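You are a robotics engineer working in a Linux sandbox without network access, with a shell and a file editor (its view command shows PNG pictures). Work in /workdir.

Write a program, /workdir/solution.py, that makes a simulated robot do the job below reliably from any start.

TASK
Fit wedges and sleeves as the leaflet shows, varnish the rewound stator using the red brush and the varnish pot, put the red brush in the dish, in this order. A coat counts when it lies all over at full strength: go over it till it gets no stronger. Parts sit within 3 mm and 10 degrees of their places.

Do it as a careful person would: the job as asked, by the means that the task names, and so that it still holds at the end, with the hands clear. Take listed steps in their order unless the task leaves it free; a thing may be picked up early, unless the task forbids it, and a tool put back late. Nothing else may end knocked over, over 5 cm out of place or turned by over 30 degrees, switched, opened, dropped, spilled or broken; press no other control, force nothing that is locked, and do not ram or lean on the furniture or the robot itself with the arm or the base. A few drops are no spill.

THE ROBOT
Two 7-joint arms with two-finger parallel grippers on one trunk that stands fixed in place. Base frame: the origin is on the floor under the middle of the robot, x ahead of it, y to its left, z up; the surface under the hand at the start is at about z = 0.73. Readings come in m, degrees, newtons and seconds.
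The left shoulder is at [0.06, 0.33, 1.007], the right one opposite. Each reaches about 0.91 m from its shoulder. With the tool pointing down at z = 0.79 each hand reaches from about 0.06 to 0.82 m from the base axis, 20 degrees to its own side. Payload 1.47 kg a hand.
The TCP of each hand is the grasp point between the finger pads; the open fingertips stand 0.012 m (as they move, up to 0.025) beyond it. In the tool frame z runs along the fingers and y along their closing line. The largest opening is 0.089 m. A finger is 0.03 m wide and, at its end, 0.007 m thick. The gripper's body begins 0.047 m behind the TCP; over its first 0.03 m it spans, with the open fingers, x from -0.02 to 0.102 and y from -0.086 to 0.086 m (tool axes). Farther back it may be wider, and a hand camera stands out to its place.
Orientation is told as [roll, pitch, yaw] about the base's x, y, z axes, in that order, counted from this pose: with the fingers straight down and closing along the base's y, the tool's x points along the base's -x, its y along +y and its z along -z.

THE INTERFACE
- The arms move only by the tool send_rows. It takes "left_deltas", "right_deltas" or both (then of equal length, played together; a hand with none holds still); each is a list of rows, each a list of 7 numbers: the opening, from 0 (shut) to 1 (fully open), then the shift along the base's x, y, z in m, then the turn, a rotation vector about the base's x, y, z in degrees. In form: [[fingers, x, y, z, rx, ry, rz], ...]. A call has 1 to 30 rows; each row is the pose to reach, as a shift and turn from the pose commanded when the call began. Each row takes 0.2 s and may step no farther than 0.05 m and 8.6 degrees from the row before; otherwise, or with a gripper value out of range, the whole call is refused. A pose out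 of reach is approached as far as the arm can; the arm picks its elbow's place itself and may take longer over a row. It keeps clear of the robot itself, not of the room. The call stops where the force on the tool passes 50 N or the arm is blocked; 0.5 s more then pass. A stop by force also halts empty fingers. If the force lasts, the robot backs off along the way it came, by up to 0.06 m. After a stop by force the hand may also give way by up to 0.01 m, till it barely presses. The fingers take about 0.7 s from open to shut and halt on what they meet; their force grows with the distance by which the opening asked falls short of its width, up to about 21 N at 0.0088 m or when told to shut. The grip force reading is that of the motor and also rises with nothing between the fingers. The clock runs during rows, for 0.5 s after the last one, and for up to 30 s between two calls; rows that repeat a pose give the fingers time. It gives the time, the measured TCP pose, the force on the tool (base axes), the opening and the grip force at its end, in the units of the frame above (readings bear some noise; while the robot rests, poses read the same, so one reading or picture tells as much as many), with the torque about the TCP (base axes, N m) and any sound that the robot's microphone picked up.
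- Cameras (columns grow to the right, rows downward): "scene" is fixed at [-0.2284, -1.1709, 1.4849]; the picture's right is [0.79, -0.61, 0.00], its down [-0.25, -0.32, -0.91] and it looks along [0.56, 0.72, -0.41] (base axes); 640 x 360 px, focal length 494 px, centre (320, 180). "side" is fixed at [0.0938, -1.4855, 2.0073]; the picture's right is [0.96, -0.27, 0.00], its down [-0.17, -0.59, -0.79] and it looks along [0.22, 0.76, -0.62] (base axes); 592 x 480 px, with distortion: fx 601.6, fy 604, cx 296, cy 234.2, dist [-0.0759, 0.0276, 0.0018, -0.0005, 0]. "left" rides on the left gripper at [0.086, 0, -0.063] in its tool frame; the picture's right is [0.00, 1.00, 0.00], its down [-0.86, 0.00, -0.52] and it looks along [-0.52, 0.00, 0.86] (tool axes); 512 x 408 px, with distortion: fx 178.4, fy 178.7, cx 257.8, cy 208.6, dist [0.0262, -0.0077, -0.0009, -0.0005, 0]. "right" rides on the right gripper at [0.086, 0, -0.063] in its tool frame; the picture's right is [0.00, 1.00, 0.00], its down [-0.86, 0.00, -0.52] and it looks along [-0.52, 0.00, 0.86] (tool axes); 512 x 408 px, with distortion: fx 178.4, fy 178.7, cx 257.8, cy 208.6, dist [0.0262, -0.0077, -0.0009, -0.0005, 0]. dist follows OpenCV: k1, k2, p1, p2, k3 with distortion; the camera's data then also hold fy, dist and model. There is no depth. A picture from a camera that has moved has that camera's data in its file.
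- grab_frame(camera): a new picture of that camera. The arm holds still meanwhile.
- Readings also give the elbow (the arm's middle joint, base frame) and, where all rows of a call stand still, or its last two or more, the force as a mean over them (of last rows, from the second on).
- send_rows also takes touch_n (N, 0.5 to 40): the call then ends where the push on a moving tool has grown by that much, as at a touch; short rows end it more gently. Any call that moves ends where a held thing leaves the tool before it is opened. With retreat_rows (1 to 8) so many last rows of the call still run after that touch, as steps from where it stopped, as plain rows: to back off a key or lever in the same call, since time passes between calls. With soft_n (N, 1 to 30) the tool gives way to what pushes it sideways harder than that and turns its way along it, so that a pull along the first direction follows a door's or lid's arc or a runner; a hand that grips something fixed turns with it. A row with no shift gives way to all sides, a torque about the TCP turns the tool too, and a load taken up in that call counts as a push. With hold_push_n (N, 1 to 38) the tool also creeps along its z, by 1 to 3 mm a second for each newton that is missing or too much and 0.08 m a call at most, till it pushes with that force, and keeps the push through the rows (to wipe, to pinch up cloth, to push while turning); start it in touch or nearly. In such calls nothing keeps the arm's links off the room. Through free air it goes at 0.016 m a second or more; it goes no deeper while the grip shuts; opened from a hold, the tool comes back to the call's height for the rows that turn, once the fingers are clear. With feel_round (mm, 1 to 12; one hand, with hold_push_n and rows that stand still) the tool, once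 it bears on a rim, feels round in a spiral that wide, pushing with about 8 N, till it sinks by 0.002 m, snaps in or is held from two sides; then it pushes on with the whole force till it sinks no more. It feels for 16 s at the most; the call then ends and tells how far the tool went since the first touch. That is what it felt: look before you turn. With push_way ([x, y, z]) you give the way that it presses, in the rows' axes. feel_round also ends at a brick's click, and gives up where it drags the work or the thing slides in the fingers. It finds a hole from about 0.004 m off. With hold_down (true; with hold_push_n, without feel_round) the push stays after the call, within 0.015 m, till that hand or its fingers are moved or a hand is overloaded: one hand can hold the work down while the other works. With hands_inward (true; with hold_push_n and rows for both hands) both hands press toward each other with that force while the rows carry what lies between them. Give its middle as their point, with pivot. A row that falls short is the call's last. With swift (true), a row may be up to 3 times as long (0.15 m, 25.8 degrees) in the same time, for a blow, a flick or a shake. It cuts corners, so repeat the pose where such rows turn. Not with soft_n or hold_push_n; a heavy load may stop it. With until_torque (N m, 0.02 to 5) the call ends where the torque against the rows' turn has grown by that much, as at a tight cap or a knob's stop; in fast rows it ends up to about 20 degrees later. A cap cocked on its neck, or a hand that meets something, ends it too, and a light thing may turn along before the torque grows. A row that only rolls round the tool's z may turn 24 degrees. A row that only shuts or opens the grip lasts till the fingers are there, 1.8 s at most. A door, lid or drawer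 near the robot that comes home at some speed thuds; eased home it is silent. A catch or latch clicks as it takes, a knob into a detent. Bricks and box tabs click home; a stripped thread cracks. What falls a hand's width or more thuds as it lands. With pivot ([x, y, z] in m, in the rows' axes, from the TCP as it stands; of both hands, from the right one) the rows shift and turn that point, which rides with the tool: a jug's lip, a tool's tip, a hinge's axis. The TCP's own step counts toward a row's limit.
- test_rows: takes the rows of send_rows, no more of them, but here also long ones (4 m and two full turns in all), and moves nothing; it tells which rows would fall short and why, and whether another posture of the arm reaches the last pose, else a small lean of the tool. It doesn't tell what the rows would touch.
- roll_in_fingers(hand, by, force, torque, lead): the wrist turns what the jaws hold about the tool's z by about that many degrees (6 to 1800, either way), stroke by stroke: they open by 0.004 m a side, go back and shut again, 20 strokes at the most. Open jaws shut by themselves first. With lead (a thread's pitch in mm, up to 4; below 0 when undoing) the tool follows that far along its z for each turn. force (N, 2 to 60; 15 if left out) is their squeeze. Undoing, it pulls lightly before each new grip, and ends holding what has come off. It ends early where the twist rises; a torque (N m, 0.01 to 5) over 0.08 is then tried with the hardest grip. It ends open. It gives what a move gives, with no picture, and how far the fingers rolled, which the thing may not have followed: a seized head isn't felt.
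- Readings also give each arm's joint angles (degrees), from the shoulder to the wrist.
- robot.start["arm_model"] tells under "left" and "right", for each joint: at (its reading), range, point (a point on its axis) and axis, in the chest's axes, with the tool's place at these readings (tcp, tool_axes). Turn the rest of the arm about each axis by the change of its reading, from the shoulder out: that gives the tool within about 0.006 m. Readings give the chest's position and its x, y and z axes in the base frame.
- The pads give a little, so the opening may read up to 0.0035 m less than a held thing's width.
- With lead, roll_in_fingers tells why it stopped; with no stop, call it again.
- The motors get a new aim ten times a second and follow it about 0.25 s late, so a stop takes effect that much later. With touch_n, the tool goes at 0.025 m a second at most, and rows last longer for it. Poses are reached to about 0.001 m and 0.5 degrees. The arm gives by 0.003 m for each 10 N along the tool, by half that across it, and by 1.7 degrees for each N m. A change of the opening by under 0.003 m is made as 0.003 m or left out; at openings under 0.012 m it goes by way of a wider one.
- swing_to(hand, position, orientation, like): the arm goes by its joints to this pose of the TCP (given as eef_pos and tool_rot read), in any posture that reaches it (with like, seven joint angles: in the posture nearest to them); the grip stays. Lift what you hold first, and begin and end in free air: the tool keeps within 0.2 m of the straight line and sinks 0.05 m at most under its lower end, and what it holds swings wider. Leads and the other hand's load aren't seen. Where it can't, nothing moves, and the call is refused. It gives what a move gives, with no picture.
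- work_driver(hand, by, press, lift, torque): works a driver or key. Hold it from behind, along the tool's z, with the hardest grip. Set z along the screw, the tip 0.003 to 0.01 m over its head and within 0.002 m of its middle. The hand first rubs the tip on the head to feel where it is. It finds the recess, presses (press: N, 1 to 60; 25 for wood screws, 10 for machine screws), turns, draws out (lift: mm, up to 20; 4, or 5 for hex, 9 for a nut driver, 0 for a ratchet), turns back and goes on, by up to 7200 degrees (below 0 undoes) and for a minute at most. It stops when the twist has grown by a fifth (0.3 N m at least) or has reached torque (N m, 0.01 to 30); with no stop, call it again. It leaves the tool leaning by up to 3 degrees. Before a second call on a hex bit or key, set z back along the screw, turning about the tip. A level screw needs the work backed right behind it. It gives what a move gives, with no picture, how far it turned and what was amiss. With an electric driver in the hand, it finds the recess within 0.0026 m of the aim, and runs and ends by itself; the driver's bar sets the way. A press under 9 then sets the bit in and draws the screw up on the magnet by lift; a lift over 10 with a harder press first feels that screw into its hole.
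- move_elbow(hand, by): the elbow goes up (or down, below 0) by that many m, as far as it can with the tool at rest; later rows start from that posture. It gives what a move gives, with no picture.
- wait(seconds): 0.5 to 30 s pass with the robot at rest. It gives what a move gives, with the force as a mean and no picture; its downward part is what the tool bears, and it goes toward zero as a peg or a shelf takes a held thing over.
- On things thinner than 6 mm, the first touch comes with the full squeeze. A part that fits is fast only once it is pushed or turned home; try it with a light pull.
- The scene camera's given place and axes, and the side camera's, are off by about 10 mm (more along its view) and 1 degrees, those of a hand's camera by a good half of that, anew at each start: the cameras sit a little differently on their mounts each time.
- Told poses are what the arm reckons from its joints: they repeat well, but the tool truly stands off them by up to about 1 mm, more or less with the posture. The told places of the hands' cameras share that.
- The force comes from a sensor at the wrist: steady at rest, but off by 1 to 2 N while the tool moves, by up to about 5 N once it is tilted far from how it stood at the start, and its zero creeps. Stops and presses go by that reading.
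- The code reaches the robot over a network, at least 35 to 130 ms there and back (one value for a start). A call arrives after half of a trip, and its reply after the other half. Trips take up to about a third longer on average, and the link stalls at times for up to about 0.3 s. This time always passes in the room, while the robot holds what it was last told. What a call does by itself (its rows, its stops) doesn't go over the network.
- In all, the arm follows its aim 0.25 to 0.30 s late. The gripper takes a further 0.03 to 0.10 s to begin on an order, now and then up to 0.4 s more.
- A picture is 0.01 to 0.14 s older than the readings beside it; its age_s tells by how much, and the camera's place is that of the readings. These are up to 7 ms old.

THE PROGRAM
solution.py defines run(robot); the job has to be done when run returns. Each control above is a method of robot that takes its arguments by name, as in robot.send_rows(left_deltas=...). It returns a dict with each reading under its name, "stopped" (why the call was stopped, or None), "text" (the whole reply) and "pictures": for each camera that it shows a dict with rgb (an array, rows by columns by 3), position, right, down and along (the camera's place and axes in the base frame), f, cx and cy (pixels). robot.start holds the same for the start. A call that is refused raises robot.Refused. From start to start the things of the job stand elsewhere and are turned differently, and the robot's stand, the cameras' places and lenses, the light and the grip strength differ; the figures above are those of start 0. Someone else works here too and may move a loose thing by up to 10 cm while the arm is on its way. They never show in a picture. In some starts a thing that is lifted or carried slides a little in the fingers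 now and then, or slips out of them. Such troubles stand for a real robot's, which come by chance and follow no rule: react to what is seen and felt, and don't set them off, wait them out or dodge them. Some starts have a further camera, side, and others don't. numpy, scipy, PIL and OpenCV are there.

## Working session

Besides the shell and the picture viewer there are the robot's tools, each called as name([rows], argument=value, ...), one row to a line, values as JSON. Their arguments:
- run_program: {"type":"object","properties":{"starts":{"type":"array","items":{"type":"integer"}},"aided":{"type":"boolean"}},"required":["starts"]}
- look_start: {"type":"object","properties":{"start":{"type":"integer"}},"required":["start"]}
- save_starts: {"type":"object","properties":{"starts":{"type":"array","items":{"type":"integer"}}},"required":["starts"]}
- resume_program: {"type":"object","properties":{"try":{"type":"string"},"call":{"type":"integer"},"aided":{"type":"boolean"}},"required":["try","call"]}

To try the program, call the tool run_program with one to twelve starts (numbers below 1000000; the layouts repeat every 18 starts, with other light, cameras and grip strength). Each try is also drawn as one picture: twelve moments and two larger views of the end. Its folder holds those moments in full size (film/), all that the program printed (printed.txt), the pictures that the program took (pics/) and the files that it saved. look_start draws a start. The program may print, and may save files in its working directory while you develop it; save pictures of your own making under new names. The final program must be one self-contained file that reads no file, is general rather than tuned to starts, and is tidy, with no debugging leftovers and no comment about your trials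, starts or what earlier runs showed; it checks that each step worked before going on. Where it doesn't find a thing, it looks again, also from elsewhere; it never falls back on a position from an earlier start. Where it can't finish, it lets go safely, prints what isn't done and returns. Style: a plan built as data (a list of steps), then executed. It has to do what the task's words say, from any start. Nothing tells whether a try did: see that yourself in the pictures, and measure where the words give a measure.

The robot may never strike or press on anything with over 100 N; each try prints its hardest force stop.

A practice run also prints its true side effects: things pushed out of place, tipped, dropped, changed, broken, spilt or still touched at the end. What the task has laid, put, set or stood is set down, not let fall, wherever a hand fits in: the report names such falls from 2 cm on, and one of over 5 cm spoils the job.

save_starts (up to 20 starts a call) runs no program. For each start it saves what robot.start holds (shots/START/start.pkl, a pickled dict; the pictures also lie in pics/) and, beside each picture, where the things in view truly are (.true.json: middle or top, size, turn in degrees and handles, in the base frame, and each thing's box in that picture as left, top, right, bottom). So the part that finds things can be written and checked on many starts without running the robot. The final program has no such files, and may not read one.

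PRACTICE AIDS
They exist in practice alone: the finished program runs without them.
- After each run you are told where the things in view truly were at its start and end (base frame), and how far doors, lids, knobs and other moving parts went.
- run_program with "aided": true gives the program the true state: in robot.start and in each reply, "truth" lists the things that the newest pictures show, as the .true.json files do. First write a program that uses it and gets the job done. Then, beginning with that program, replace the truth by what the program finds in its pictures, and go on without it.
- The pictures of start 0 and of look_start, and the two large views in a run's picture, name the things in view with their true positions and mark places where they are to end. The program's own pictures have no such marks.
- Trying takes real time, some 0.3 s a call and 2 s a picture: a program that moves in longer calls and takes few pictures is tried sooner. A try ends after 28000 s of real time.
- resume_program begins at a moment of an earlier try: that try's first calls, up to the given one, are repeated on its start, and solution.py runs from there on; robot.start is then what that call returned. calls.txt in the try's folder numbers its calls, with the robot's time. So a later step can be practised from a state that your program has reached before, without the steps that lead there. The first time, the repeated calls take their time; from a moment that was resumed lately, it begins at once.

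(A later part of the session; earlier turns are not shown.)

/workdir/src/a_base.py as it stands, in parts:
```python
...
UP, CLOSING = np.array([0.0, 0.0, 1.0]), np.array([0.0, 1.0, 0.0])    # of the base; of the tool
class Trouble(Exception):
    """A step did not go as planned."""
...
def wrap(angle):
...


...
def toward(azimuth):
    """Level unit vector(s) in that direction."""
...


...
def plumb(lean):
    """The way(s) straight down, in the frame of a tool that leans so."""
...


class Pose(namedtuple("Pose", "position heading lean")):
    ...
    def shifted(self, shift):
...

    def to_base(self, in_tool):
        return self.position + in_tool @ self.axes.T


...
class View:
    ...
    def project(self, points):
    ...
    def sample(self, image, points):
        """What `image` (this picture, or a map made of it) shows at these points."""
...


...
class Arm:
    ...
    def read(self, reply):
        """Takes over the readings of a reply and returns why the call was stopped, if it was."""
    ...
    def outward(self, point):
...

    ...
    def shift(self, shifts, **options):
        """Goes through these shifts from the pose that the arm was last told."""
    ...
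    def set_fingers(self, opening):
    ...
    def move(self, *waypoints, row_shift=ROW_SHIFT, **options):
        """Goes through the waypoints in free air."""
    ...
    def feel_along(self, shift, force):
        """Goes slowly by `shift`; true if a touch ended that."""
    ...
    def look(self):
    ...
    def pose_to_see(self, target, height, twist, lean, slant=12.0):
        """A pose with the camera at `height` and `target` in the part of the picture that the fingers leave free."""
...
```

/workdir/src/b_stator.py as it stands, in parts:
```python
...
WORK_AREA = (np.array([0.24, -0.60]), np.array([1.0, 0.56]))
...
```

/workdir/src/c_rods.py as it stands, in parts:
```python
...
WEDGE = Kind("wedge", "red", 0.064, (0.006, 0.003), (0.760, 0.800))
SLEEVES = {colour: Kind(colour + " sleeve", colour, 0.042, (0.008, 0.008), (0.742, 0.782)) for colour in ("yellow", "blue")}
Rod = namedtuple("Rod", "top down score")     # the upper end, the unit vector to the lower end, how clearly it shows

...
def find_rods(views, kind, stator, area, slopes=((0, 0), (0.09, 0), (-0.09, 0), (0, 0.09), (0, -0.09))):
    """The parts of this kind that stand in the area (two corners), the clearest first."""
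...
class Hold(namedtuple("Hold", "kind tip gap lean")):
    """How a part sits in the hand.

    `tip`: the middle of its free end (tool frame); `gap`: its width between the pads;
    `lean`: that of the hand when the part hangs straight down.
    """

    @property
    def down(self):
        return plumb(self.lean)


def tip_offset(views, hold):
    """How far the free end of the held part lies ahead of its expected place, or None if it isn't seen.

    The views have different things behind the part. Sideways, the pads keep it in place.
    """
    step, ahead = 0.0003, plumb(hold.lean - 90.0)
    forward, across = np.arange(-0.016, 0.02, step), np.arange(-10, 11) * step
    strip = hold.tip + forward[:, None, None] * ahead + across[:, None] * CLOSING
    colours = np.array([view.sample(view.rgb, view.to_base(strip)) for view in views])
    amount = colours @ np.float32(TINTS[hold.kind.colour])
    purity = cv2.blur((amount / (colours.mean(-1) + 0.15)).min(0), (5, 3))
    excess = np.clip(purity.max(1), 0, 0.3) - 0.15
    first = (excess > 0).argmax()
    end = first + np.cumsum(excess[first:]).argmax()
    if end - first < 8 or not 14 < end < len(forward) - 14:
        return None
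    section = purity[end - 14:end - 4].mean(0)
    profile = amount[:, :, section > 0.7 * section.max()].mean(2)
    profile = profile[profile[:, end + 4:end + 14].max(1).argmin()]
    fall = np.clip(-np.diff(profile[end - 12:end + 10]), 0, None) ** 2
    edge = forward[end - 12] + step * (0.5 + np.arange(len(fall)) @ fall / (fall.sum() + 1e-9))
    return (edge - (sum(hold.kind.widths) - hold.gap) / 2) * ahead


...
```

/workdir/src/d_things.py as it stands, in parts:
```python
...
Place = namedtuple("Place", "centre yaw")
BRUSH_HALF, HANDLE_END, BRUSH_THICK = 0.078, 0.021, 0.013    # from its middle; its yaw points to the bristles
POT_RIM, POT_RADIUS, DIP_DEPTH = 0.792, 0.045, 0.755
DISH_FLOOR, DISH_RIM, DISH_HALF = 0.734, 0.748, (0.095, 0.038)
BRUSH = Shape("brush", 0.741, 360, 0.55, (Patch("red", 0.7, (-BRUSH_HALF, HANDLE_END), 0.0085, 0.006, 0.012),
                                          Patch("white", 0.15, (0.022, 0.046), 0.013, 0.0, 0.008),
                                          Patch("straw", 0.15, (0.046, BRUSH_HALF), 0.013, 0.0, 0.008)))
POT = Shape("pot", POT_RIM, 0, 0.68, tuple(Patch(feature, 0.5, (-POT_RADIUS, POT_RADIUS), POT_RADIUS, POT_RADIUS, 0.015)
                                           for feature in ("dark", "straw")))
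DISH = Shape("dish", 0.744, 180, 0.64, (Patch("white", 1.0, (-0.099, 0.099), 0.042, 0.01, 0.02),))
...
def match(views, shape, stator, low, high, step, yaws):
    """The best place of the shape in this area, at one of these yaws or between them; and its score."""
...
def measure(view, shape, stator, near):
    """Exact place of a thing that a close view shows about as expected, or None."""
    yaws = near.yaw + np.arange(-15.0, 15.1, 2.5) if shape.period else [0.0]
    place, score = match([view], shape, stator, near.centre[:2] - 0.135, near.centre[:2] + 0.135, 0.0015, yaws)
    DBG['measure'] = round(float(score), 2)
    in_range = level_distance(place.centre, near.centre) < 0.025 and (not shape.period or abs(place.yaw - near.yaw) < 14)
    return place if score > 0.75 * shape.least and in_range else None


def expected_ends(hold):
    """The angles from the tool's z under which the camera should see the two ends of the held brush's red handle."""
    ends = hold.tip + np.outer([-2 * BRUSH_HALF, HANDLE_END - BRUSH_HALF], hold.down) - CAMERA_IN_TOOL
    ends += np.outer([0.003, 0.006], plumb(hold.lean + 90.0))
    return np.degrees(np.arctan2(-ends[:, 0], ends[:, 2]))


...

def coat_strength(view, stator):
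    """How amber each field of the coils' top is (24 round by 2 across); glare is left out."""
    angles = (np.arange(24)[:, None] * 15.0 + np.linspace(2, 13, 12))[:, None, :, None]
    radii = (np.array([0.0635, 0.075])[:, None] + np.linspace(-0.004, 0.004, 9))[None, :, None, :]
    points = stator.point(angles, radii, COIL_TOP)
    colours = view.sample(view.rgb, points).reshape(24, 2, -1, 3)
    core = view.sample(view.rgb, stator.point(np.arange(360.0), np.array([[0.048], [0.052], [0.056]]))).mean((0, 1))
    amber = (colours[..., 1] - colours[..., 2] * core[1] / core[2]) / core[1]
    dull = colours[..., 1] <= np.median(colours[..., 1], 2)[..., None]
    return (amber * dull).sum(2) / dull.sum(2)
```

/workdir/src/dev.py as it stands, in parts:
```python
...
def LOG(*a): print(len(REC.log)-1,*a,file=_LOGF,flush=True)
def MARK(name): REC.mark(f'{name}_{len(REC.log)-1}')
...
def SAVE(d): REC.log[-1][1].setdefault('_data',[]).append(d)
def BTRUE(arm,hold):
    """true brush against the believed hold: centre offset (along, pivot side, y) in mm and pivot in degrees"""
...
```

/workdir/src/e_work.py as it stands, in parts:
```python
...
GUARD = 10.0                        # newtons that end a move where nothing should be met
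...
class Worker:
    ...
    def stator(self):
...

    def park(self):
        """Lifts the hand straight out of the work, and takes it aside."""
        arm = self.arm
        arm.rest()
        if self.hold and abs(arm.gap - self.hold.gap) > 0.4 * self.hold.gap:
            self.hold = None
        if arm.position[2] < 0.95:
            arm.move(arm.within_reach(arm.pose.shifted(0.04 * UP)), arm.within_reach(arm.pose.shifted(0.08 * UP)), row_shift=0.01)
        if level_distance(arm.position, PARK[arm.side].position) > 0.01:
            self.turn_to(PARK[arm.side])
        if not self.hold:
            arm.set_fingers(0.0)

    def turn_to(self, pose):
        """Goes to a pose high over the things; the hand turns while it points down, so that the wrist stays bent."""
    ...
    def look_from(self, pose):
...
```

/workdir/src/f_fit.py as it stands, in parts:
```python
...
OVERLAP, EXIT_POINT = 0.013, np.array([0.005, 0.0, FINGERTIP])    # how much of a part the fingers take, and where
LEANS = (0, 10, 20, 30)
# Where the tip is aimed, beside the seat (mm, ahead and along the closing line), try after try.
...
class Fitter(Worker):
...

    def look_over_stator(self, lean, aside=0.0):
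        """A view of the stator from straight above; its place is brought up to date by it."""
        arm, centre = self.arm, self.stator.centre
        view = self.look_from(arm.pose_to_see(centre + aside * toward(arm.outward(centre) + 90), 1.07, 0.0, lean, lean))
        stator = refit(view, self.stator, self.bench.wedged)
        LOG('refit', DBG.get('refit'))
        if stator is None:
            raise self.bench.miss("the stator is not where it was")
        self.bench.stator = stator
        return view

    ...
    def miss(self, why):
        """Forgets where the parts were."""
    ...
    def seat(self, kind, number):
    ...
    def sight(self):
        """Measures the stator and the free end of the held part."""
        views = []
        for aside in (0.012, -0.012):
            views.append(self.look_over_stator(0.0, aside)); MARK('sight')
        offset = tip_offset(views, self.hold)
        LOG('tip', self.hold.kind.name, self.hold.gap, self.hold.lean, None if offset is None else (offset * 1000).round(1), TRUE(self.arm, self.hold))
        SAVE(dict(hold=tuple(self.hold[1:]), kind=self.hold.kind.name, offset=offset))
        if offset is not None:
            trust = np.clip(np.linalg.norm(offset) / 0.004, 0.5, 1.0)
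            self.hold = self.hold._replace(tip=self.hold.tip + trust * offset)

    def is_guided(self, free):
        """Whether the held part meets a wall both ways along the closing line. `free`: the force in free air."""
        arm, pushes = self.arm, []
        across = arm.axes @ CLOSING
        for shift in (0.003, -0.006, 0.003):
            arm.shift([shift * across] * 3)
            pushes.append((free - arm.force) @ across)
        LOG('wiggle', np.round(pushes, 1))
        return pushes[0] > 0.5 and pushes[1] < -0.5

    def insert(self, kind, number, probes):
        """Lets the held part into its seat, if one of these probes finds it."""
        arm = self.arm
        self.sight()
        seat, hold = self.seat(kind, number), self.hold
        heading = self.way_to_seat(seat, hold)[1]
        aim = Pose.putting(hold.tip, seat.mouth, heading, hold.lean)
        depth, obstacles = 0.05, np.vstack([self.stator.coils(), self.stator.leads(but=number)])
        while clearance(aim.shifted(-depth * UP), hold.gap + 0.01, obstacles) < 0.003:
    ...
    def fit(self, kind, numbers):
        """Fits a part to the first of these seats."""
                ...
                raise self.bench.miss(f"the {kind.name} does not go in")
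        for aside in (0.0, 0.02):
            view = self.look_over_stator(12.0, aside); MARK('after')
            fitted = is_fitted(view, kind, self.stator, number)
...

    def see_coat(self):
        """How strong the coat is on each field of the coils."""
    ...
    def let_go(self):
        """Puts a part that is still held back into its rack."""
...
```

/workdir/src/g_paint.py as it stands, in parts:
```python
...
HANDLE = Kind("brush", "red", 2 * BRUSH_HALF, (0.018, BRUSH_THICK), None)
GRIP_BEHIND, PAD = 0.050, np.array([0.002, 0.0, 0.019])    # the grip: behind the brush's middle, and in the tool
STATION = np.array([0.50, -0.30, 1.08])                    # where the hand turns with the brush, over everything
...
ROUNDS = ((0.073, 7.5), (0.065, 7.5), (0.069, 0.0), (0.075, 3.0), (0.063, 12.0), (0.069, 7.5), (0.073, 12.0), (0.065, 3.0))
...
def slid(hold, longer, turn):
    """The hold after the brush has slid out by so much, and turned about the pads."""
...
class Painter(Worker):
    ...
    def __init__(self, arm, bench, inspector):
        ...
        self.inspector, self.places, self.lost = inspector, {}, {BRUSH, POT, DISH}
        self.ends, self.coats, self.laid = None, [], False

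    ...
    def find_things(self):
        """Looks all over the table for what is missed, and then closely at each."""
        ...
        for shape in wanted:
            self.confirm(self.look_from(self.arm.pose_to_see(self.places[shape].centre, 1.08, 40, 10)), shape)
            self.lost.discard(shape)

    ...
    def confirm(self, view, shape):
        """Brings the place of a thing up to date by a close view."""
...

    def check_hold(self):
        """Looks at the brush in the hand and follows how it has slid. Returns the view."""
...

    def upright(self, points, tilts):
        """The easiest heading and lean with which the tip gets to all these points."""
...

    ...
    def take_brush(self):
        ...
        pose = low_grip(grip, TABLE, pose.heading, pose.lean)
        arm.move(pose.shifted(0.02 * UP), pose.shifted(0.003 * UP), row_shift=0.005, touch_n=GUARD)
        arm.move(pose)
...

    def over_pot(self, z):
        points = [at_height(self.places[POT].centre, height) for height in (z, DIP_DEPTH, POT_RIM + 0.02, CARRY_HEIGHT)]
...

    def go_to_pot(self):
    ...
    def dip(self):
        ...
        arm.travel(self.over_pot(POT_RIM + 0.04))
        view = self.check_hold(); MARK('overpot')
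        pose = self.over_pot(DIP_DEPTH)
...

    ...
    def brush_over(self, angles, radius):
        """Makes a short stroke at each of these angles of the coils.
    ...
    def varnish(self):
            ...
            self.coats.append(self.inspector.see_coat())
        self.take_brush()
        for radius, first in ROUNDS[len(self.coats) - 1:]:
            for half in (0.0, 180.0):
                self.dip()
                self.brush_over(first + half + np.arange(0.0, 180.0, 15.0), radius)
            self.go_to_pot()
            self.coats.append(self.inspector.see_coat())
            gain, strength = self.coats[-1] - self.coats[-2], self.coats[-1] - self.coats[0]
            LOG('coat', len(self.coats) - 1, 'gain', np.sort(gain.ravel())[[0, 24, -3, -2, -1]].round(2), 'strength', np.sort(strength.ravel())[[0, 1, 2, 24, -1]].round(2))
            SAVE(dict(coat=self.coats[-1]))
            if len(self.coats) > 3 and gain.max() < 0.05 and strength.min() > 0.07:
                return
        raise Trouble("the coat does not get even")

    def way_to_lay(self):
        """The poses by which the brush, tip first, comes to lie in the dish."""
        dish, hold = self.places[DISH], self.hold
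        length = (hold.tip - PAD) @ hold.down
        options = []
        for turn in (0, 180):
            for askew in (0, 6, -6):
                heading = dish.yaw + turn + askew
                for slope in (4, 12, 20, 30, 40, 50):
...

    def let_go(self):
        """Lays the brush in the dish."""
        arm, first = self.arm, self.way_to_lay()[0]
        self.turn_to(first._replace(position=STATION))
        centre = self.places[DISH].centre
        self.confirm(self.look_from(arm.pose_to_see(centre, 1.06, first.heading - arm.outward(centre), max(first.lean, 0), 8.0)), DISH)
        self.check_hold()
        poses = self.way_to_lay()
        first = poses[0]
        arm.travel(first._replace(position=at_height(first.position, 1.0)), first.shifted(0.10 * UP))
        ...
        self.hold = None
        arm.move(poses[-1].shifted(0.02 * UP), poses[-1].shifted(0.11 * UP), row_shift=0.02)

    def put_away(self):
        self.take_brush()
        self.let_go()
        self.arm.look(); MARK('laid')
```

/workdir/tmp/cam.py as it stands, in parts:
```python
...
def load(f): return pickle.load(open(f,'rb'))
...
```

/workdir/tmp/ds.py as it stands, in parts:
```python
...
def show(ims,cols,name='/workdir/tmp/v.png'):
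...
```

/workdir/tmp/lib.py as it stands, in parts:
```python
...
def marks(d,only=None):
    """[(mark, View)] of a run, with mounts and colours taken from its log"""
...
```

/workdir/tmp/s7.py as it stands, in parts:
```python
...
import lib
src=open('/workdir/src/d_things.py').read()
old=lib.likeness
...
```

View /workdir/tmp/v2.png

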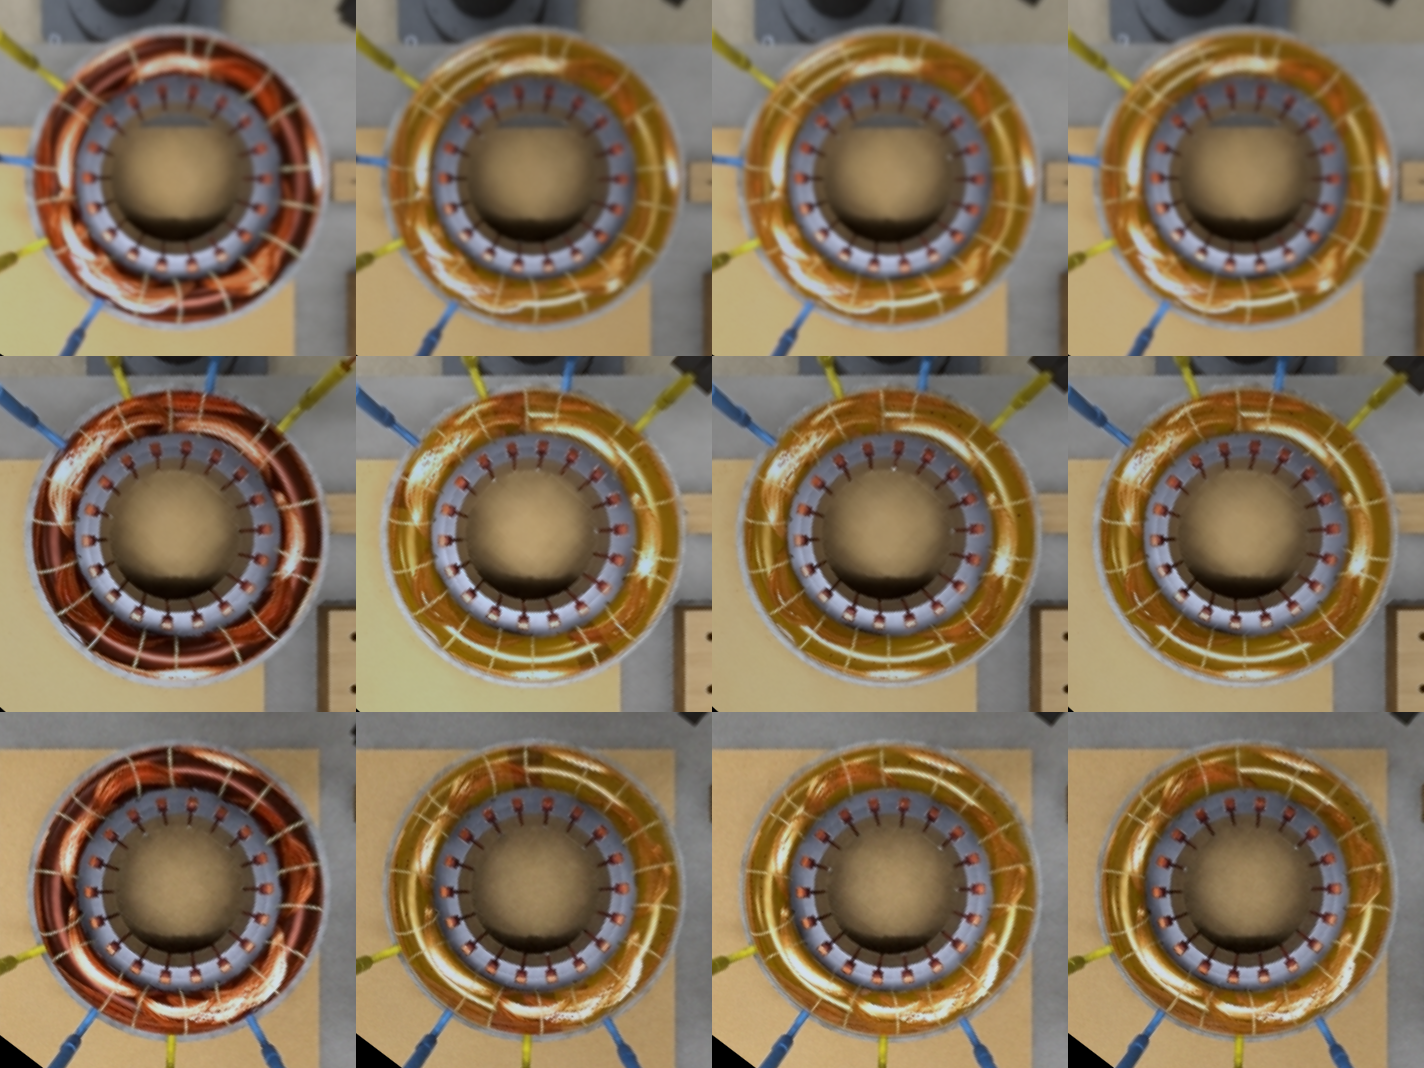

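```bash
cd /workdir; mkdir -p old/src5; cp src/*.py old/src5/; python - <<'E'
import re
def sub(f,a,b,n=1):
    s=open(f).read(); assert s.count(a)>=1,(f,a); open(f,'w').write(s.replace(a,b) if n==0 else s.replace(a,b,n))
def between(f,a,b,new):
    s=open(f).read(); i=s.index(a); j=s.index(b,i) if b else len(s); open(f,'w').write(s[:i]+new+s[j:])
f='src/d_things.py'
between(f,'def expected_ends','def coat_strength','''def lies_in(brush, dish):
    ends = brush.centre - dish.centre + np.outer([-BRUSH_HALF, BRUSH_HALF], toward(brush.yaw))
    return np.all(abs(ends @ toward(dish.yaw + np.array([0.0, 90.0])).T) < DISH_HALF)


def expected_ends(view, hold):
    """The angles from the tool's z under which the camera should see the two ends of the held brush's red handle."""
    ends = hold.tip + np.outer([-2 * BRUSH_HALF, HANDLE_END - BRUSH_HALF], hold.down) - view.in_tool
    ends += np.outer([-0.0055, 0.006], plumb(hold.lean + 90.0))
    return np.degrees(np.arctan2(-ends[:, 0], ends[:, 2]))


def seen_ends(view):
    """The angles under which the picture shows those ends, or None. Glare may hide the handle's middle."""
    angles = np.linspace(0.0, 85.0, 851)
    points = view.in_tool * [1, 0, 1] + 0.13 * plumb(angles)[:, None] + np.linspace(-0.003, 0.003, 7)[:, None] * CLOSING
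    r, g, b = view.sample(view.rgb, view.to_base(points)).mean(1).T
    red = np.clip((r - g - 2 * abs(g - b)) / ((r + g + b) / 3 + 0.15), 0, 0.7)
    runs = sliding_window_view(red, 15)
    first = (runs.min(1) > 0.3).argmax()
    last = first + (runs[first:].max(1) + (np.arange(len(runs) - first) < 200) < 0.06).argmax()
    if not 12 < first < last - 200:
        return None
    rise, ends = np.gradient(red), []
    for index, sign in ((first, 1), (last, -1)):
        near = slice(index - 12, index + 12)
        ends.append(np.average(angles[near], weights=np.clip(sign * rise[near], 1e-6, None) ** 2))
    return np.array(ends)


''')
sub(f,'score > 0.75 * shape.least','score > 0.62 * shape.least')
sub(f,'DISH_FLOOR, DISH_RIM, DISH_HALF = 0.734, 0.748, (0.095, 0.038)','DISH_FLOOR, DISH_HALF = 0.734, (0.095, 0.03)                # the room in it for the ends of the brush')
f='src/a_base.py'
sub(f,'''    def to_base(self, in_tool):
        """Where points''','''    @property
    def in_tool(self):
        position, axes = self.hand
        return (self.position - position) @ axes

    def to_base(self, in_tool):
        """Where points''')
f='src/c_rods.py'
sub(f,'return (edge - (sum(hold.kind.widths) - hold.gap) / 2) * ahead','return (edge + CHAMFER - (sum(hold.kind.widths) - hold.gap) / 2) * ahead')
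sub(f,'Rod = namedtuple','CHAMFER = 0.001\nRod = namedtuple')
f='src/f_fit.py'
sub(f,'LEANS = (0, 10, 20, 30)','LEANS = (0, 10, 20, 30, 40, 50)')
between(f,'    def look_over_stator','        stator = refit','''    def look_over_stator(self, lean, aside=0.0, over=None):
        """A view of the stator from straight above; its place is brought up to date by it."""
        arm, centre = self.arm, self.stator.centre
        target = (centre if over is None else over) + aside * toward(arm.outward(centre) + 90)
        view = self.look_from(arm.pose_to_see(target, 1.07, 0.0, lean, lean))
''')
sub(f,'offset = tip_offset(views, self.hold)','offset = tip_offset(views, self.hold) if 0 <= self.hold.lean <= 30 else None')
between(f,'        arm, pushes = self.arm, []','    def insert','''        arm, at, walls = self.arm, 0.0, 0
        across = arm.axes @ CLOSING
        for side in (1, -1):
            for reach in (0.0025 * side, 0.0045 * side):
                arm.shift([(reach - at) * across] * 3)
                at = reach
                LOG('wiggle', reach, round((free - arm.force) @ across, 1))
                if side * (free - arm.force) @ across > 1.0:
                    walls += 1
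                    break
        arm.shift([-at * across] * 3)
        return walls == 2

''')
sub(f,'''        for aside in (0.0, 0.02):
            view = self.look_over_stator(12.0, aside); MARK('after')''','''        over = 0.7 * self.stator.centre + 0.3 * self.seat(kind, number).mouth
        for aside in (0.0, 0.02):
            view = self.look_over_stator(12.0, aside, over); MARK('after')''')
f='src/g_paint.py'
sub(f,'self.ends, self.coats, self.laid = None, [], False','self.coats, self.rounds = [], 0')
between(f,'    def check_hold','    def upright','''    def look_at(self, shape, heading):
        """Takes the hand over a thing and measures its place. Returns the view."""
        arm, centre = self.arm, self.places[shape].centre
        pose = arm.pose_to_see(centre, 1.08, wrap(heading - arm.outward(centre)), 10.0)
        if arm.pose.lean > 40:
            self.turn_to(pose._replace(position=STATION))
        view = self.look_from(pose)
        self.confirm(view, shape)
        return view

    def check_hold(self):
        """Looks at the brush in the hand and follows how it has slid."""
        view, hold = self.arm.look(), self.hold
        if view.gap < 0.5 * hold.gap:
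            raise Trouble("the brush has left the fingers")
        ends = seen_ends(view)
        if ends is not None:
            change = least_squares(lambda x: expected_ends(view, slid(hold, x[0] / 1000, x[1])) - ends, np.zeros(2)).x
            self.hold = slid(hold, change[0] / 1000, change[1])
        LOG('hold', ends is not None and ends.round(1), round(self.hold.lean, 1), (self.hold.tip * 1000).round(1))

''')
sub(f,'''            self.confirm(self.look_from(self.arm.pose_to_see(self.places[shape].centre, 1.08, 40, 10)), shape)
''','''            self.look_at(shape)
''')
sub(f,'''    def look_at(self, shape, heading):''','''    def look_at(self, shape):''')
sub(f,"wrap(heading - arm.outward(centre)), 10.0)","40.0, 10.0)")
between(f,"        arm.move(pose.shifted(0.02 * UP), pose.shifted(0.003","    def over_pot",'''        arm.move(pose.shifted(0.025 * UP), row_shift=0.005, touch_n=GUARD)
        if arm.feel_along(pose.position - arm.position, 4.0):
            arm.shift([0.002 * UP] * 2)
        arm.set_fingers(0.0)
        self.lost.add(BRUSH)
        LOG('grip', round(pose.lean), arm.gap, ((arm.position - pose.position) * 1000).round(1))
        if abs(arm.gap - HANDLE.widths[0]) > 0.003:
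            arm.set_fingers(0.045)
            raise Trouble("the brush is not in the fingers")
        lean = 90.0 + pose.lean
        tip = (grip - pose.position) @ pose.axes + (GRIP_BEHIND + BRUSH_HALF) * plumb(lean)
        self.hold = Hold(HANDLE, tip, HANDLE.widths[0], lean)
        arm.move(pose.shifted(0.04 * UP), pose.shifted(0.11 * UP), row_shift=0.02)
        self.check_hold(); MARK('held'); LOG('held', BTRUE(arm, self.hold))

''')
sub(f,"view = self.check_hold(); MARK('overpot')","self.check_hold(); MARK('overpot')")
between(f,"        self.take_brush()\n        for radius","    def way_to_lay",'''        self.take_brush()
        while self.rounds < len(ROUNDS):
            radius, first = ROUNDS[self.rounds]
            for half in (0.0, 180.0):
                self.dip()
                self.brush_over(first + half + np.arange(0.0, 180.0, 15.0), radius)
            self.go_to_pot()
            self.coats.append(self.inspector.see_coat())
            self.rounds += 1
            gain, strength = self.coats[-1] - self.coats[-2], self.coats[-1] - self.coats[0]
            LOG('coat', self.rounds, 'gain', np.sort(gain.ravel())[[0, 24, -3, -2, -1]].round(2), 'strength', np.sort(strength.ravel())[[0, 1, 2, 24, -1]].round(2))
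            SAVE(dict(coat=self.coats[-1]))
            if gain.max() < 0.05 and (self.rounds > 2 or strength.min() < 0.07):
                # That shows a full coat only if the dips were in the pot.
                rounds, self.rounds = self.rounds, 0
                self.look_at(POT)
                self.rounds = rounds
                if strength.min() >= 0.07:
                    return
        raise Trouble("the coat does not get even")

''')
between(f,"        arm, first = self.arm, self.way_to_lay()[0]","        poses = self.way_to_lay()",'''        arm, first = self.arm, self.way_to_lay()[0]
        self.turn_to(first._replace(position=STATION))
        centre = self.places[DISH].centre
        above = arm.pose_to_see(centre, 1.06, first.heading - arm.outward(centre), max(first.lean, 0), 8.0)
        self.confirm(self.look_from(above), DISH)
        self.check_hold()
''')
between(f,"        arm.move(poses[-1].shifted(0.02 * UP)",None,'''        arm.move(poses[-1].shifted(0.02 * UP), poses[-1].shifted(0.11 * UP), row_shift=0.02)
        self.places[BRUSH] = Place(centre, first.heading + 180.0)
        view = self.look_from(above)
        self.confirm(view, DISH)
        self.confirm(view, BRUSH)

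    def put_away(self):
        self.find_things()
        if self.hold or not lies_in(self.places[BRUSH], self.places[DISH]):
            self.take_brush()
            self.let_go()
        if not lies_in(self.places[BRUSH], self.places[DISH]):
            raise self.miss(BRUSH)
''')
E
./b.sh; cd tmp; cat > s4.py <<'E'
from lib import *
for d in sorted(glob.glob('/workdir/runs/02[67]*')):
    M,st,log=marks(d)
    H={}
    for l in open(d+'/log.txt'):
        m=re.match(r'(\d+) hold \[(.*?)\] \[(.*?)\] \[.*?\] (\S+) \[(.*?)\]',l)
        if m: H[int(m[1])]=(np.array(m[2].split(),float),float(m[4]),np.array(m[5].split(),float)/1000)
    first=True; diffs=[]; nones=[]; es=[]
    for m,v in M:
        if v.p['side']=='right' and abs(v.gap-0.018)<0.003:
            e=seen_ends(v); c=v.p['call']
            if e is None: nones.append(c); continue
            es.append(e)
            if c in H:
                diffs.append(e-H[c][0])
                if first:
                    first=False; hold=Hold(HANDLE,H[c][2],.018,H[c][1]); s=(e-expected_ends(v,hold)).round(1)
    if diffs: print(d[-3:],nones,s,np.percentile(diffs,[0,50,100],axis=0).T.round(1).tolist(),abs(np.diff(es,axis=0)).max(0).round(1))
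E
python s4.py
```

```text
t18 [] [-0. -0.] [[-0.1, -0.0, 0.1], [-0.2, -0.1, 0.0]] [0.2 0.2]
109 [675, 678, 1021, 1023, 1042, 1044, 1063, 1065] [-1.3 -0.5] [[-0.1, -0.0, 0.0], [-0.2, -0.1, -0.0]] [0.2 0.4]
111 [] [1.1 0.1] [[-0.1, 0.0, 0.7], [-0.2, -0.1, 0.0]] [0.6 0.2]
112 [] [0.3 0.1] [[-0.1, 0.0, 0.1], [-0.2, -0.1, 0.0]] [0.2 0.3]
114 [] [0.6 0.3] [[-0.1, -0.0, 0.2], [-0.2, -0.1, -0.0]] [1.1 0.4]
115 [797, 800] [-0.3 -0.4] [[-0.1, -0.0, 0.0], [-0.2, -0.1, -0.0]] [ 2.5 12.5]
116 [] [0.9 0. ] [[-0.1, -0.0, 0.2], [-0.1, -0.1, -0.0]] [0.9 0.3]
118 [] [ 0.2 -0.1] [[-0.1, 0.0, 3.0], [-0.2, -0.1, 0.0]] [1.2 0.3]
120 [] [-0. -0.] [[-0.1, -0.1, 0.0], [-0.1, -0.1, -0.0]] [0.6 0.4]
122 [654, 1017, 1019] [-1.5 -0.4] [[-0.2, -0.0, 11.9], [-0.2, -0.1, -0.0]] [0.7 0.4]
123 [] [-0.1  0.1] [[-0.1, 0.0, 0.2], [-0.2, -0.1, -0.0]] [1.  0.4]
124 [] [1.3 0.3] [[-0.1, -0.0, 0.0], [-0.2, -0.1, -0.0]] [1.5 0.5]
```

```bash
cd /workdir; python - <<'E'
def sub(f,a,b,n=1):
    s=open(f).read(); assert s.count(a)>=1,(f,a); open(f,'w').write(s.replace(a,b) if n==0 else s.replace(a,b,n))
f='src/g_paint.py'
sub(f,'''    def check_hold(self):
        """Looks at the brush in the hand and follows how it has slid."""
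        view, hold = self.arm.look(), self.hold
        if view.gap < 0.5 * hold.gap:
            raise Trouble("the brush has left the fingers")
''','''    def check_hold(self):
        """Looks at the upright brush in the hand and follows how it has slid."""
        view, hold = self.arm.look(), self.hold
        self.check_grip()
''')
sub(f,"self.check_hold(); MARK('held');","self.check_grip();")
sub(f,'''DISH)
        self.check_hold()
''','''DISH)
        self.check_grip()
''')
f='src/e_work.py'
sub(f,'''    def park(self):''','''    def check_grip(self):
        """Makes sure that the fingers still have what they took."""
        if self.arm.gap < 0.55 * self.hold.gap:
            name, self.hold = self.hold.kind.name, None
            raise Trouble(f"the {name} has left the fingers")

    def park(self):''')
sub(f,"if self.hold and abs(arm.gap - self.hold.gap) > 0.4 * self.hold.gap:","if self.hold and arm.gap < 0.55 * self.hold.gap:")
E
grep -h "rods" runs/027*/log.txt | cut -d' ' -f3- | sort | awk '{print}' | cut -c1-90 | head -50; grep -h " gap " runs/027*/log.txt | awk '{print $3}' | sort -n | uniq -c | xargs
```

```text
blue sleeve [0.28, 0.22]
blue sleeve [0.29, 0.26]
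blue sleeve [0.29, 0.27]
blue sleeve [0.32, 0.28]
blue sleeve [0.33, 0.27]
blue sleeve [0.33, 0.32]
blue sleeve [0.33, 0.3]
blue sleeve [0.34, 0.26]
blue sleeve [0.35, 0.34]
blue sleeve [0.36, 0.29]
blue sleeve [0.36, 0.3]
blue sleeve [0.38, 0.3]
blue sleeve []
blue sleeve []
blue sleeve []
wedge [0.36, 0.33, 0.31, 0.31, 0.26, 0.23, 0.22, 0.2, 0.18]
wedge [0.4, 0.37, 0.36, 0.31, 0.28, 0.26, 0.24, 0.2, 0.15]
wedge [0.42, 0.38, 0.38, 0.36, 0.35, 0.29, 0.28, 0.27, 0.24]
wedge [0.45, 0.43, 0.41, 0.4, 0.4, 0.35, 0.32, 0.3, 0.24]
wedge [0.45, 0.43, 0.42, 0.41, 0.4, 0.35, 0.34, 0.31, 0.29]
wedge [0.46, 0.45, 0.45, 0.43, 0.42, 0.36, 0.36, 0.33, 0.32]
wedge [0.47, 0.44, 0.42, 0.41, 0.37, 0.35, 0.32, 0.32, 0.28]
wedge [0.47, 0.45, 0.37, 0.36, 0.34, 0.33, 0.31, 0.29, 0.27]
wedge [0.47, 0.45, 0.42, 0.42, 0.4, 0.36, 0.35, 0.32, 0.31]
wedge [0.48, 0.47, 0.42, 0.42, 0.42, 0.37, 0.36, 0.34, 0.31]
wedge [0.5, 0.48, 0.44, 0.43, 0.41, 0.4, 0.39, 0.35, 0.34]
wedge [0.5, 0.49, 0.46, 0.46, 0.45, 0.4, 0.39, 0.36, 0.34]
yellow sleeve [0.22, 0.21, 0.14, 0.14]
yellow sleeve [0.22, 0.21]
yellow sleeve [0.22, 0.2]
yellow sleeve [0.47, 0.41]
yellow sleeve [0.48, 0.43]
yellow sleeve [0.48, 0.46]
yellow sleeve [0.49, 0.43]
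yellow sleeve [0.49, 0.43]
yellow sleeve [0.49, 0.44]
yellow sleeve [0.49, 0.45]
yellow sleeve [0.49, 0.46]
yellow sleeve [0.5, 0.44]
yellow sleeve [0.51, 0.45]
yellow sleeve [0.52, 0.43]
yellow sleeve [0.52, 0.45]
2 0.0026 15 0.0027 4 0.0028 4 0.0029 1 0.0032 1 0.0033 30 0.0059 22 0.006 29 0.0061 4 0.0074 8 0.0075 20 0.0076 12 0.0077 1 0.0079 3 0.0081
```

```bash
cd /workdir/tmp; grep -n "rods\|TROUBLE" ../runs/027_start119/log.txt | tail -12; cat > s10.py <<'E'
from lib import *
M,st,log=marks('/workdir/runs/027_start119')
ims=[]
for c in (699,734):
    vs=[v for m,v in M if v.p['side']=='left' and v.p['call']<=c][-3:]
    for k in SLEEVES.values():
        rods=find_rods(vs,k,st,WORK_AREA)
        print(c,k.name,[(r.top.round(3),round(float(r.score),2)) for r in rods],st.centre)
        for v in vs:
            if k.colour=='yellow':
                im=v.p['rgb'].copy()
                for r in rods: cv2.circle(im,tuple(map(int,v.project(r.top))),7,(255,0,255),1)
                ims.append(im)
show(ims,3,'/workdir/tmp/v2.png')
E
python s10.py
```

```text
91:469 rods blue sleeve [0.33, 0.27]
130:621 TROUBLE fit blue sleeve 2 the left arm does not get to its pose
141:665 TROUBLE fit blue sleeve 2 the blue sleeve is not in its seat
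142:699 rods yellow sleeve [0.22, 0.2]
143:699 rods blue sleeve []
144:699 TROUBLE fit blue sleeve 2 no blue sleeve is to be seen
145:734 rods yellow sleeve [0.22, 0.21, 0.14, 0.14]
146:734 rods blue sleeve []
147:734 TROUBLE fit blue sleeve 2 no blue sleeve is to be seen
148:769 rods yellow sleeve [0.22, 0.21]
149:769 rods blue sleeve []
150:769 TROUBLE fit blue sleeve 2 no blue sleeve is to be seen
699 yellow sleeve [(array([ 0.666, -0.261,  0.782]), 0.22), (array([ 0.61 , -0.334,  0.782]), 0.2), (array([ 0.495, -0.291,  0.782]), 0.13)] [0.723  0.0162 0.8197]
699 blue sleeve [] [0.723  0.0162 0.8197]
734 yellow sleeve [(array([ 0.666, -0.262,  0.782]), 0.22), (array([ 0.619, -0.35 ,  0.782]), 0.21), (array([ 0.493, -0.289,  0.782]), 0.15), (array([ 0.644, -0.342,  0.782]), 0.14), (array([ 0.598, -0.28 ,  0.782]), 0.14)] [0.723  0.0162 0.8197]
734 blue sleeve [] [0.723  0.0162 0.8197]
```

View /workdir/tmp/v2.png

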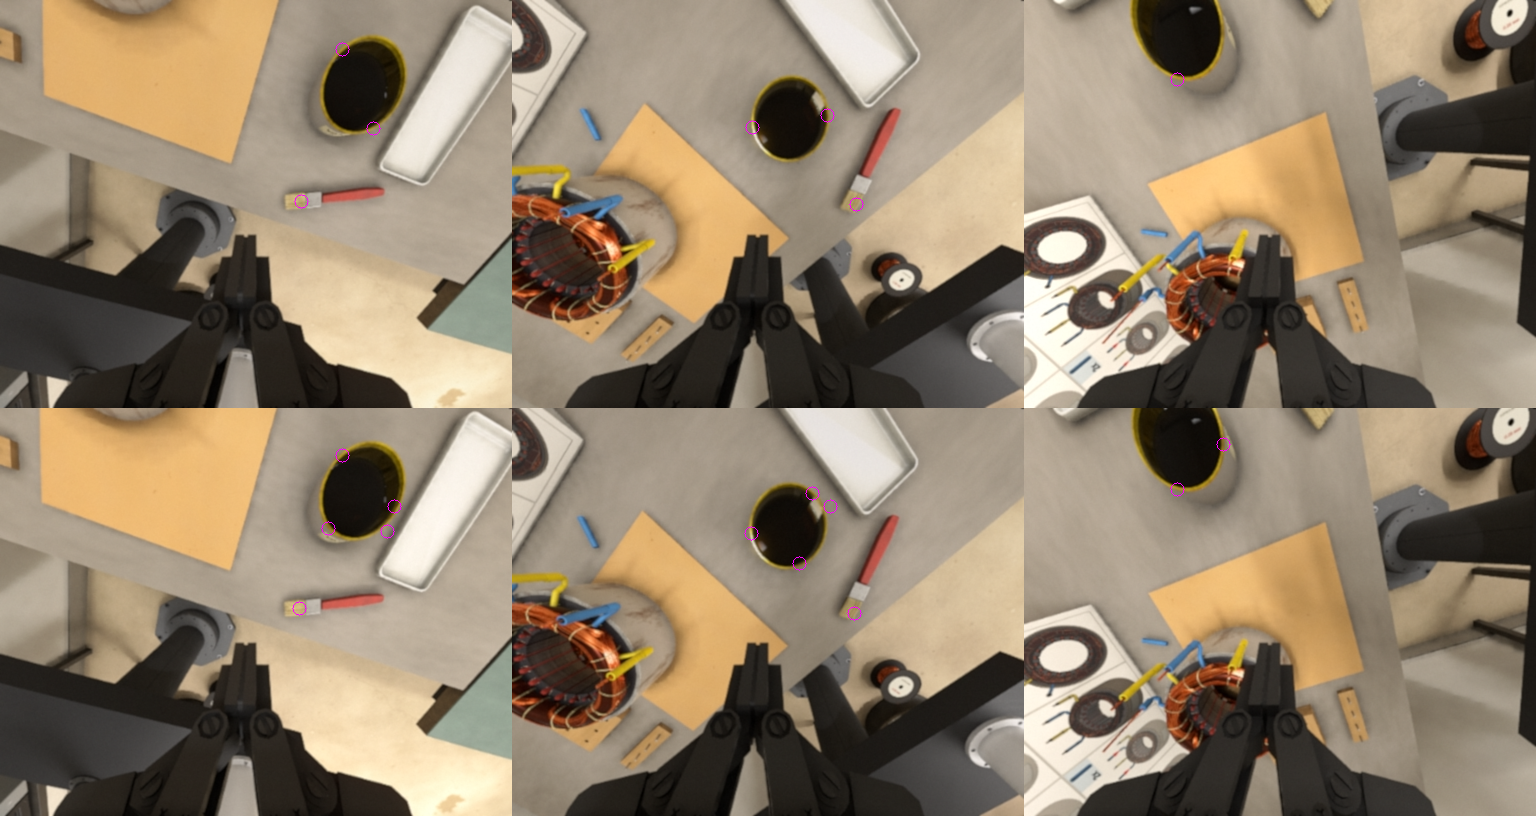

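```bash
cd /workdir/tmp; cat > s11.py <<'E'
from lib import *
for d in sorted(glob.glob('/workdir/runs/027*')):
    M,st,log=marks(d)
    L=[v for m,v in M if v.p['side']=='left']
    o=[]
    for vs in (L[:2],L[:7]):
      for k in (WEDGE,*SLEEVES.values()):
        rods=find_rods(vs,k,st,WORK_AREA,slopes=[(0,0)])
        o.append(k.colour[0]+' '+' '.join(f"{r.score:.2f}"[2:]+('' if r.top[1]>st.centre[1]+.1 else '!') for r in rods))
      o.append('||')
    print(d[-3:],*o)
E
time python s11.py
```

```text
109 r 14! y 26! 18! 17! 14! b 24 22 13! || r 30 30 28 27 27 17 16 15! 15 y 51 50 26! 18! 17! 14! b 37 35 ||
111 r 18! 17! y 27! 19! 15! 15! b  || r 29 28 23 23 22 21 19 19 18! 17! 17! 16! 13! y 51 51 15! 15! 14! b 45 44 ||
112 r 14! y 29! 19! 16! 13! b  || r 23 22 22 20 19 19 16! y 47 47 18! b 36 14 ||
114 r 19! 16! 15! 14! y 36 24! 14! b 16 14 || r 32 20 20 19 19! 18 17 16! 16! 14! 13! y 46 44 20! 19! 15! 15! 14! b 27 27 ||
115 r 37! 15! 14! y 26! 19! 17! 16! 14! b 34 || r 34 30 27 27 25 25 19 16 15 15! 14! y 52 52 15! 13! 13! b 45 43 ||
116 r 20! 16! y 22! 19! 13! b  || r 40 29 28 28! 27! 26 25 20 20 17 14! y 50 45 17! 17! b 41 40 ||
118 r 14! y 38 35 18! b 23 21 14! 14! || r 18 16 15 14! 13 y 44 43 25! 15! b 33 30 ||
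119 r 15! y 29! b  || r 19 19 18 18 16! 15 15 15! 14 14 y 48 47 17! b 39 38 ||
120 r 21 16 14! 13! 13! y 40 38 b 23 20 16! 15! 14! 13! || r 35 35 35 35 31 30! 29 19 19 19 14! 14! y 48 47 18! b 35 23 ||
122 r 16! 14 14! 14! y 40 39 b 25 24 || r 21 18 17 16 15 15! 14 14 14! 14! 13 y 45 42 19! 17! 17! 15! b 37 35 ||
123 r 15! 15! 15! 13! y 41 41 25! 17! 16! 16! b 26 25 || r 38 34 31 31 29 26 20 20 19! 19 16! 15! 14! y 49 48 15! 14! b 41 38 ||
124 r 17 13! y 40 37 24! b 23 21 13! 13! || r 25 24 19 18 16 16 16 16 15 14! y 46 45 17! 16! 14! b 37 37 17! ||
real	1m41.324s
user	1m34.049s
sys	0m12.965s
```

```bash
cd /workdir/tmp; cat lay.py; python - <<'E'
import json,numpy as np
for s in range(18):
    T={}
    import glob
    for f in glob.glob(f'/workdir/shots/{s}/pics/*.true.json'):
        j=json.load(open(f)); j=j if isinstance(j,list) else j.get('things',j)
        for t in j: T[t['name']]=t
    if s==0: print(list(T))
    g=lambda k:[np.round(t.get('centre',t.get('top'))[:2],2).tolist() for n,t in T.items() if k in n]
    w=np.array(g('wedge') or [[0,0]]); sl=np.array(g('sleeve') or [[0,0]])
    print(s,'st',g('stator'),'w',w.min(0),w.max(0),'s',sl.min(0),sl.max(0),'pot',g('pot'),'br',g('brush'),'dish',g('dish'))
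E
```

```text
import json,numpy as np,glob,pickle
def things(s):
    th={}
    for f in glob.glob(f'/workdir/shots/{s}/pics/000_*.true.json'):
        for t in json.load(open(f))['things']:
            th[(t['name'],tuple(t.get('centre',t.get('top'))))]=t
    return list(th.values())
def lay(s):
    th=things(s); g=lambda n:[t for t in th if t['name']==n]
    o={}
    st=g('rewound stator')[0]; a=np.radians(st['yaw']); o['st']=np.array(st['centre'][:2])-0.0093*np.array([-np.sin(a),np.cos(a)]); o['yaw']=st['yaw']
    o['w']=np.array([t['centre'] for t in g('slot wedge')]); o['s']=np.array([t['centre'] for t in g('yellow sleeve')+g('blue sleeve')])
    o['b']=g('red brush'); o['p']=g('varnish pot'); o['d']=g('dish')
    return o
if __name__=='__main__':
  for s in range(18):
    o=lay(s); w=o['w']; sl=o['s']
    f=lambda l:(l[0].get('centre',l[0].get('top'))[:2],l[0]['yaw']) if l else None
    print(s,'st',o['st'].round(3),o['yaw'],'w',len(w),w[:,:2].min(0) if len(w) else '',w[:,:2].max(0) if len(w) else '','sl',len(sl),sl[:,:2].min(0) if len(sl) else '',sl[:,1].max() if len(sl) else '','b',f(o['b']),'p',f(o['p']),'d',f(o['d']))
['slot wedge', 'yellow sleeve', 'blue sleeve', 'red brush', 'rewound stator', 'varnish pot', 'dish']
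0 st [[0.45, -0.02]] w [0.58 0.23] [0.58 0.23] s [0.4  0.14] [0.4  0.21] pot [[0.62, -0.26]] br [[0.38, -0.34]] dish [[0.6, -0.41]]
1 st [[0.54, -0.02]] w [0.67 0.16] [0.67 0.16] s [0.5  0.14] [0.5  0.21] pot [[0.83, -0.22]] br [[0.62, -0.24]] dish []
2 st [[0.65, 0.15]] w [0.72 0.31] [0.72 0.31] s [0.55 0.29] [0.55 0.36] pot [[0.83, -0.1]] br [[0.5, -0.12]] dish []
3 st [[0.66, 0.17]] w [0.67 0.31] [0.67 0.31] s [0.5  0.29] [0.5  0.36] pot [[0.67, -0.1]] br [[0.54, -0.1]] dish []
4 st [[0.45, 0.09]] w [0.62 0.26] [0.62 0.26] s [0.45 0.24] [0.45 0.31] pot [[0.65, -0.14]] br [[0.42, -0.27]] dish []
5 st [[0.61, -0.04]] w [0.63 0.14] [0.63 0.14] s [0.45 0.09] [0.45 0.16] pot [[0.41, -0.36]] br [[0.36, 0.05]] dish [[0.63, -0.39]]
6 st [[0.55, 0.01]] w [0.68 0.2 ] [0.68 0.2 ] s [0.5  0.14] [0.5  0.21] pot [[0.61, -0.29]] br [[0.47, -0.25]] dish [[0.74, -0.28]]
7 st [[0.52, 0.08]] w [0.62 0.26] [0.62 0.26] s [0.45 0.24] [0.45 0.31] pot [[0.72, -0.19]] br [[0.52, -0.09]] dish []
8 st [[0.54, 0.0]] w [0.73 0.24] [0.73 0.24] s [0.55 0.19] [0.55 0.26] pot [[0.78, -0.2]] br [[0.59, -0.3]] dish [[0.74, -0.35]]
9 st [[0.64, -0.05]] w [0.68 0.2 ] [0.68 0.2 ] s [0.5  0.14] [0.5  0.21] pot [[0.6, -0.26]] br [[0.44, -0.22]] dish [[0.65, -0.42]]
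10 st [[0.58, -0.07]] w [0.58 0.14] [0.58 0.14] s [0.4  0.09] [0.4  0.16] pot [[0.59, -0.27]] br [[0.42, -0.27]] dish [[0.54, -0.41]]
11 st [[0.72, 0.01]] w [0.73 0.2 ] [0.73 0.2 ] s [0.55 0.14] [0.55 0.21] pot [[0.64, -0.3]] br [[0.51, -0.35]] dish [[0.67, -0.43]]
12 st [[0.46, -0.03]] w [0.62 0.11] [0.62 0.11] s [0.45 0.09] [0.45 0.16] pot [[0.64, -0.35]] br [[0.51, -0.29]] dish [[0.62, -0.47]]
13 st [[0.53, -0.01]] w [0.57 0.21] [0.57 0.21] s [0.4  0.19] [0.4  0.26] pot [[0.63, -0.2]] br [[0.32, 0.06]] dish []
14 st [[0.59, -0.07]] w [0.57 0.11] [0.57 0.11] s [0.4  0.09] [0.4  0.16] pot [[0.58, -0.29]] br [[0.41, -0.33]] dish []
15 st [[0.53, -0.02]] w [0 0] [0 0] s [0.45 0.14] [0.45 0.21] pot [[0.7, -0.25]] br [[0.41, -0.26]] dish [[0.61, -0.4]]
16 st [[0.6, -0.1]] w [0.62 0.11] [0.62 0.11] s [0.45 0.09] [0.45 0.16] pot [[0.71, -0.33]] br [[0.48, -0.28]] dish []
17 st [[0.66, -0.0]] w [0.68 0.2 ] [0.68 0.2 ] s [0.5  0.14] [0.5  0.21] pot [[0.71, -0.26]] br [[0.55, -0.27]] dish [[0.64, -0.43]]
```

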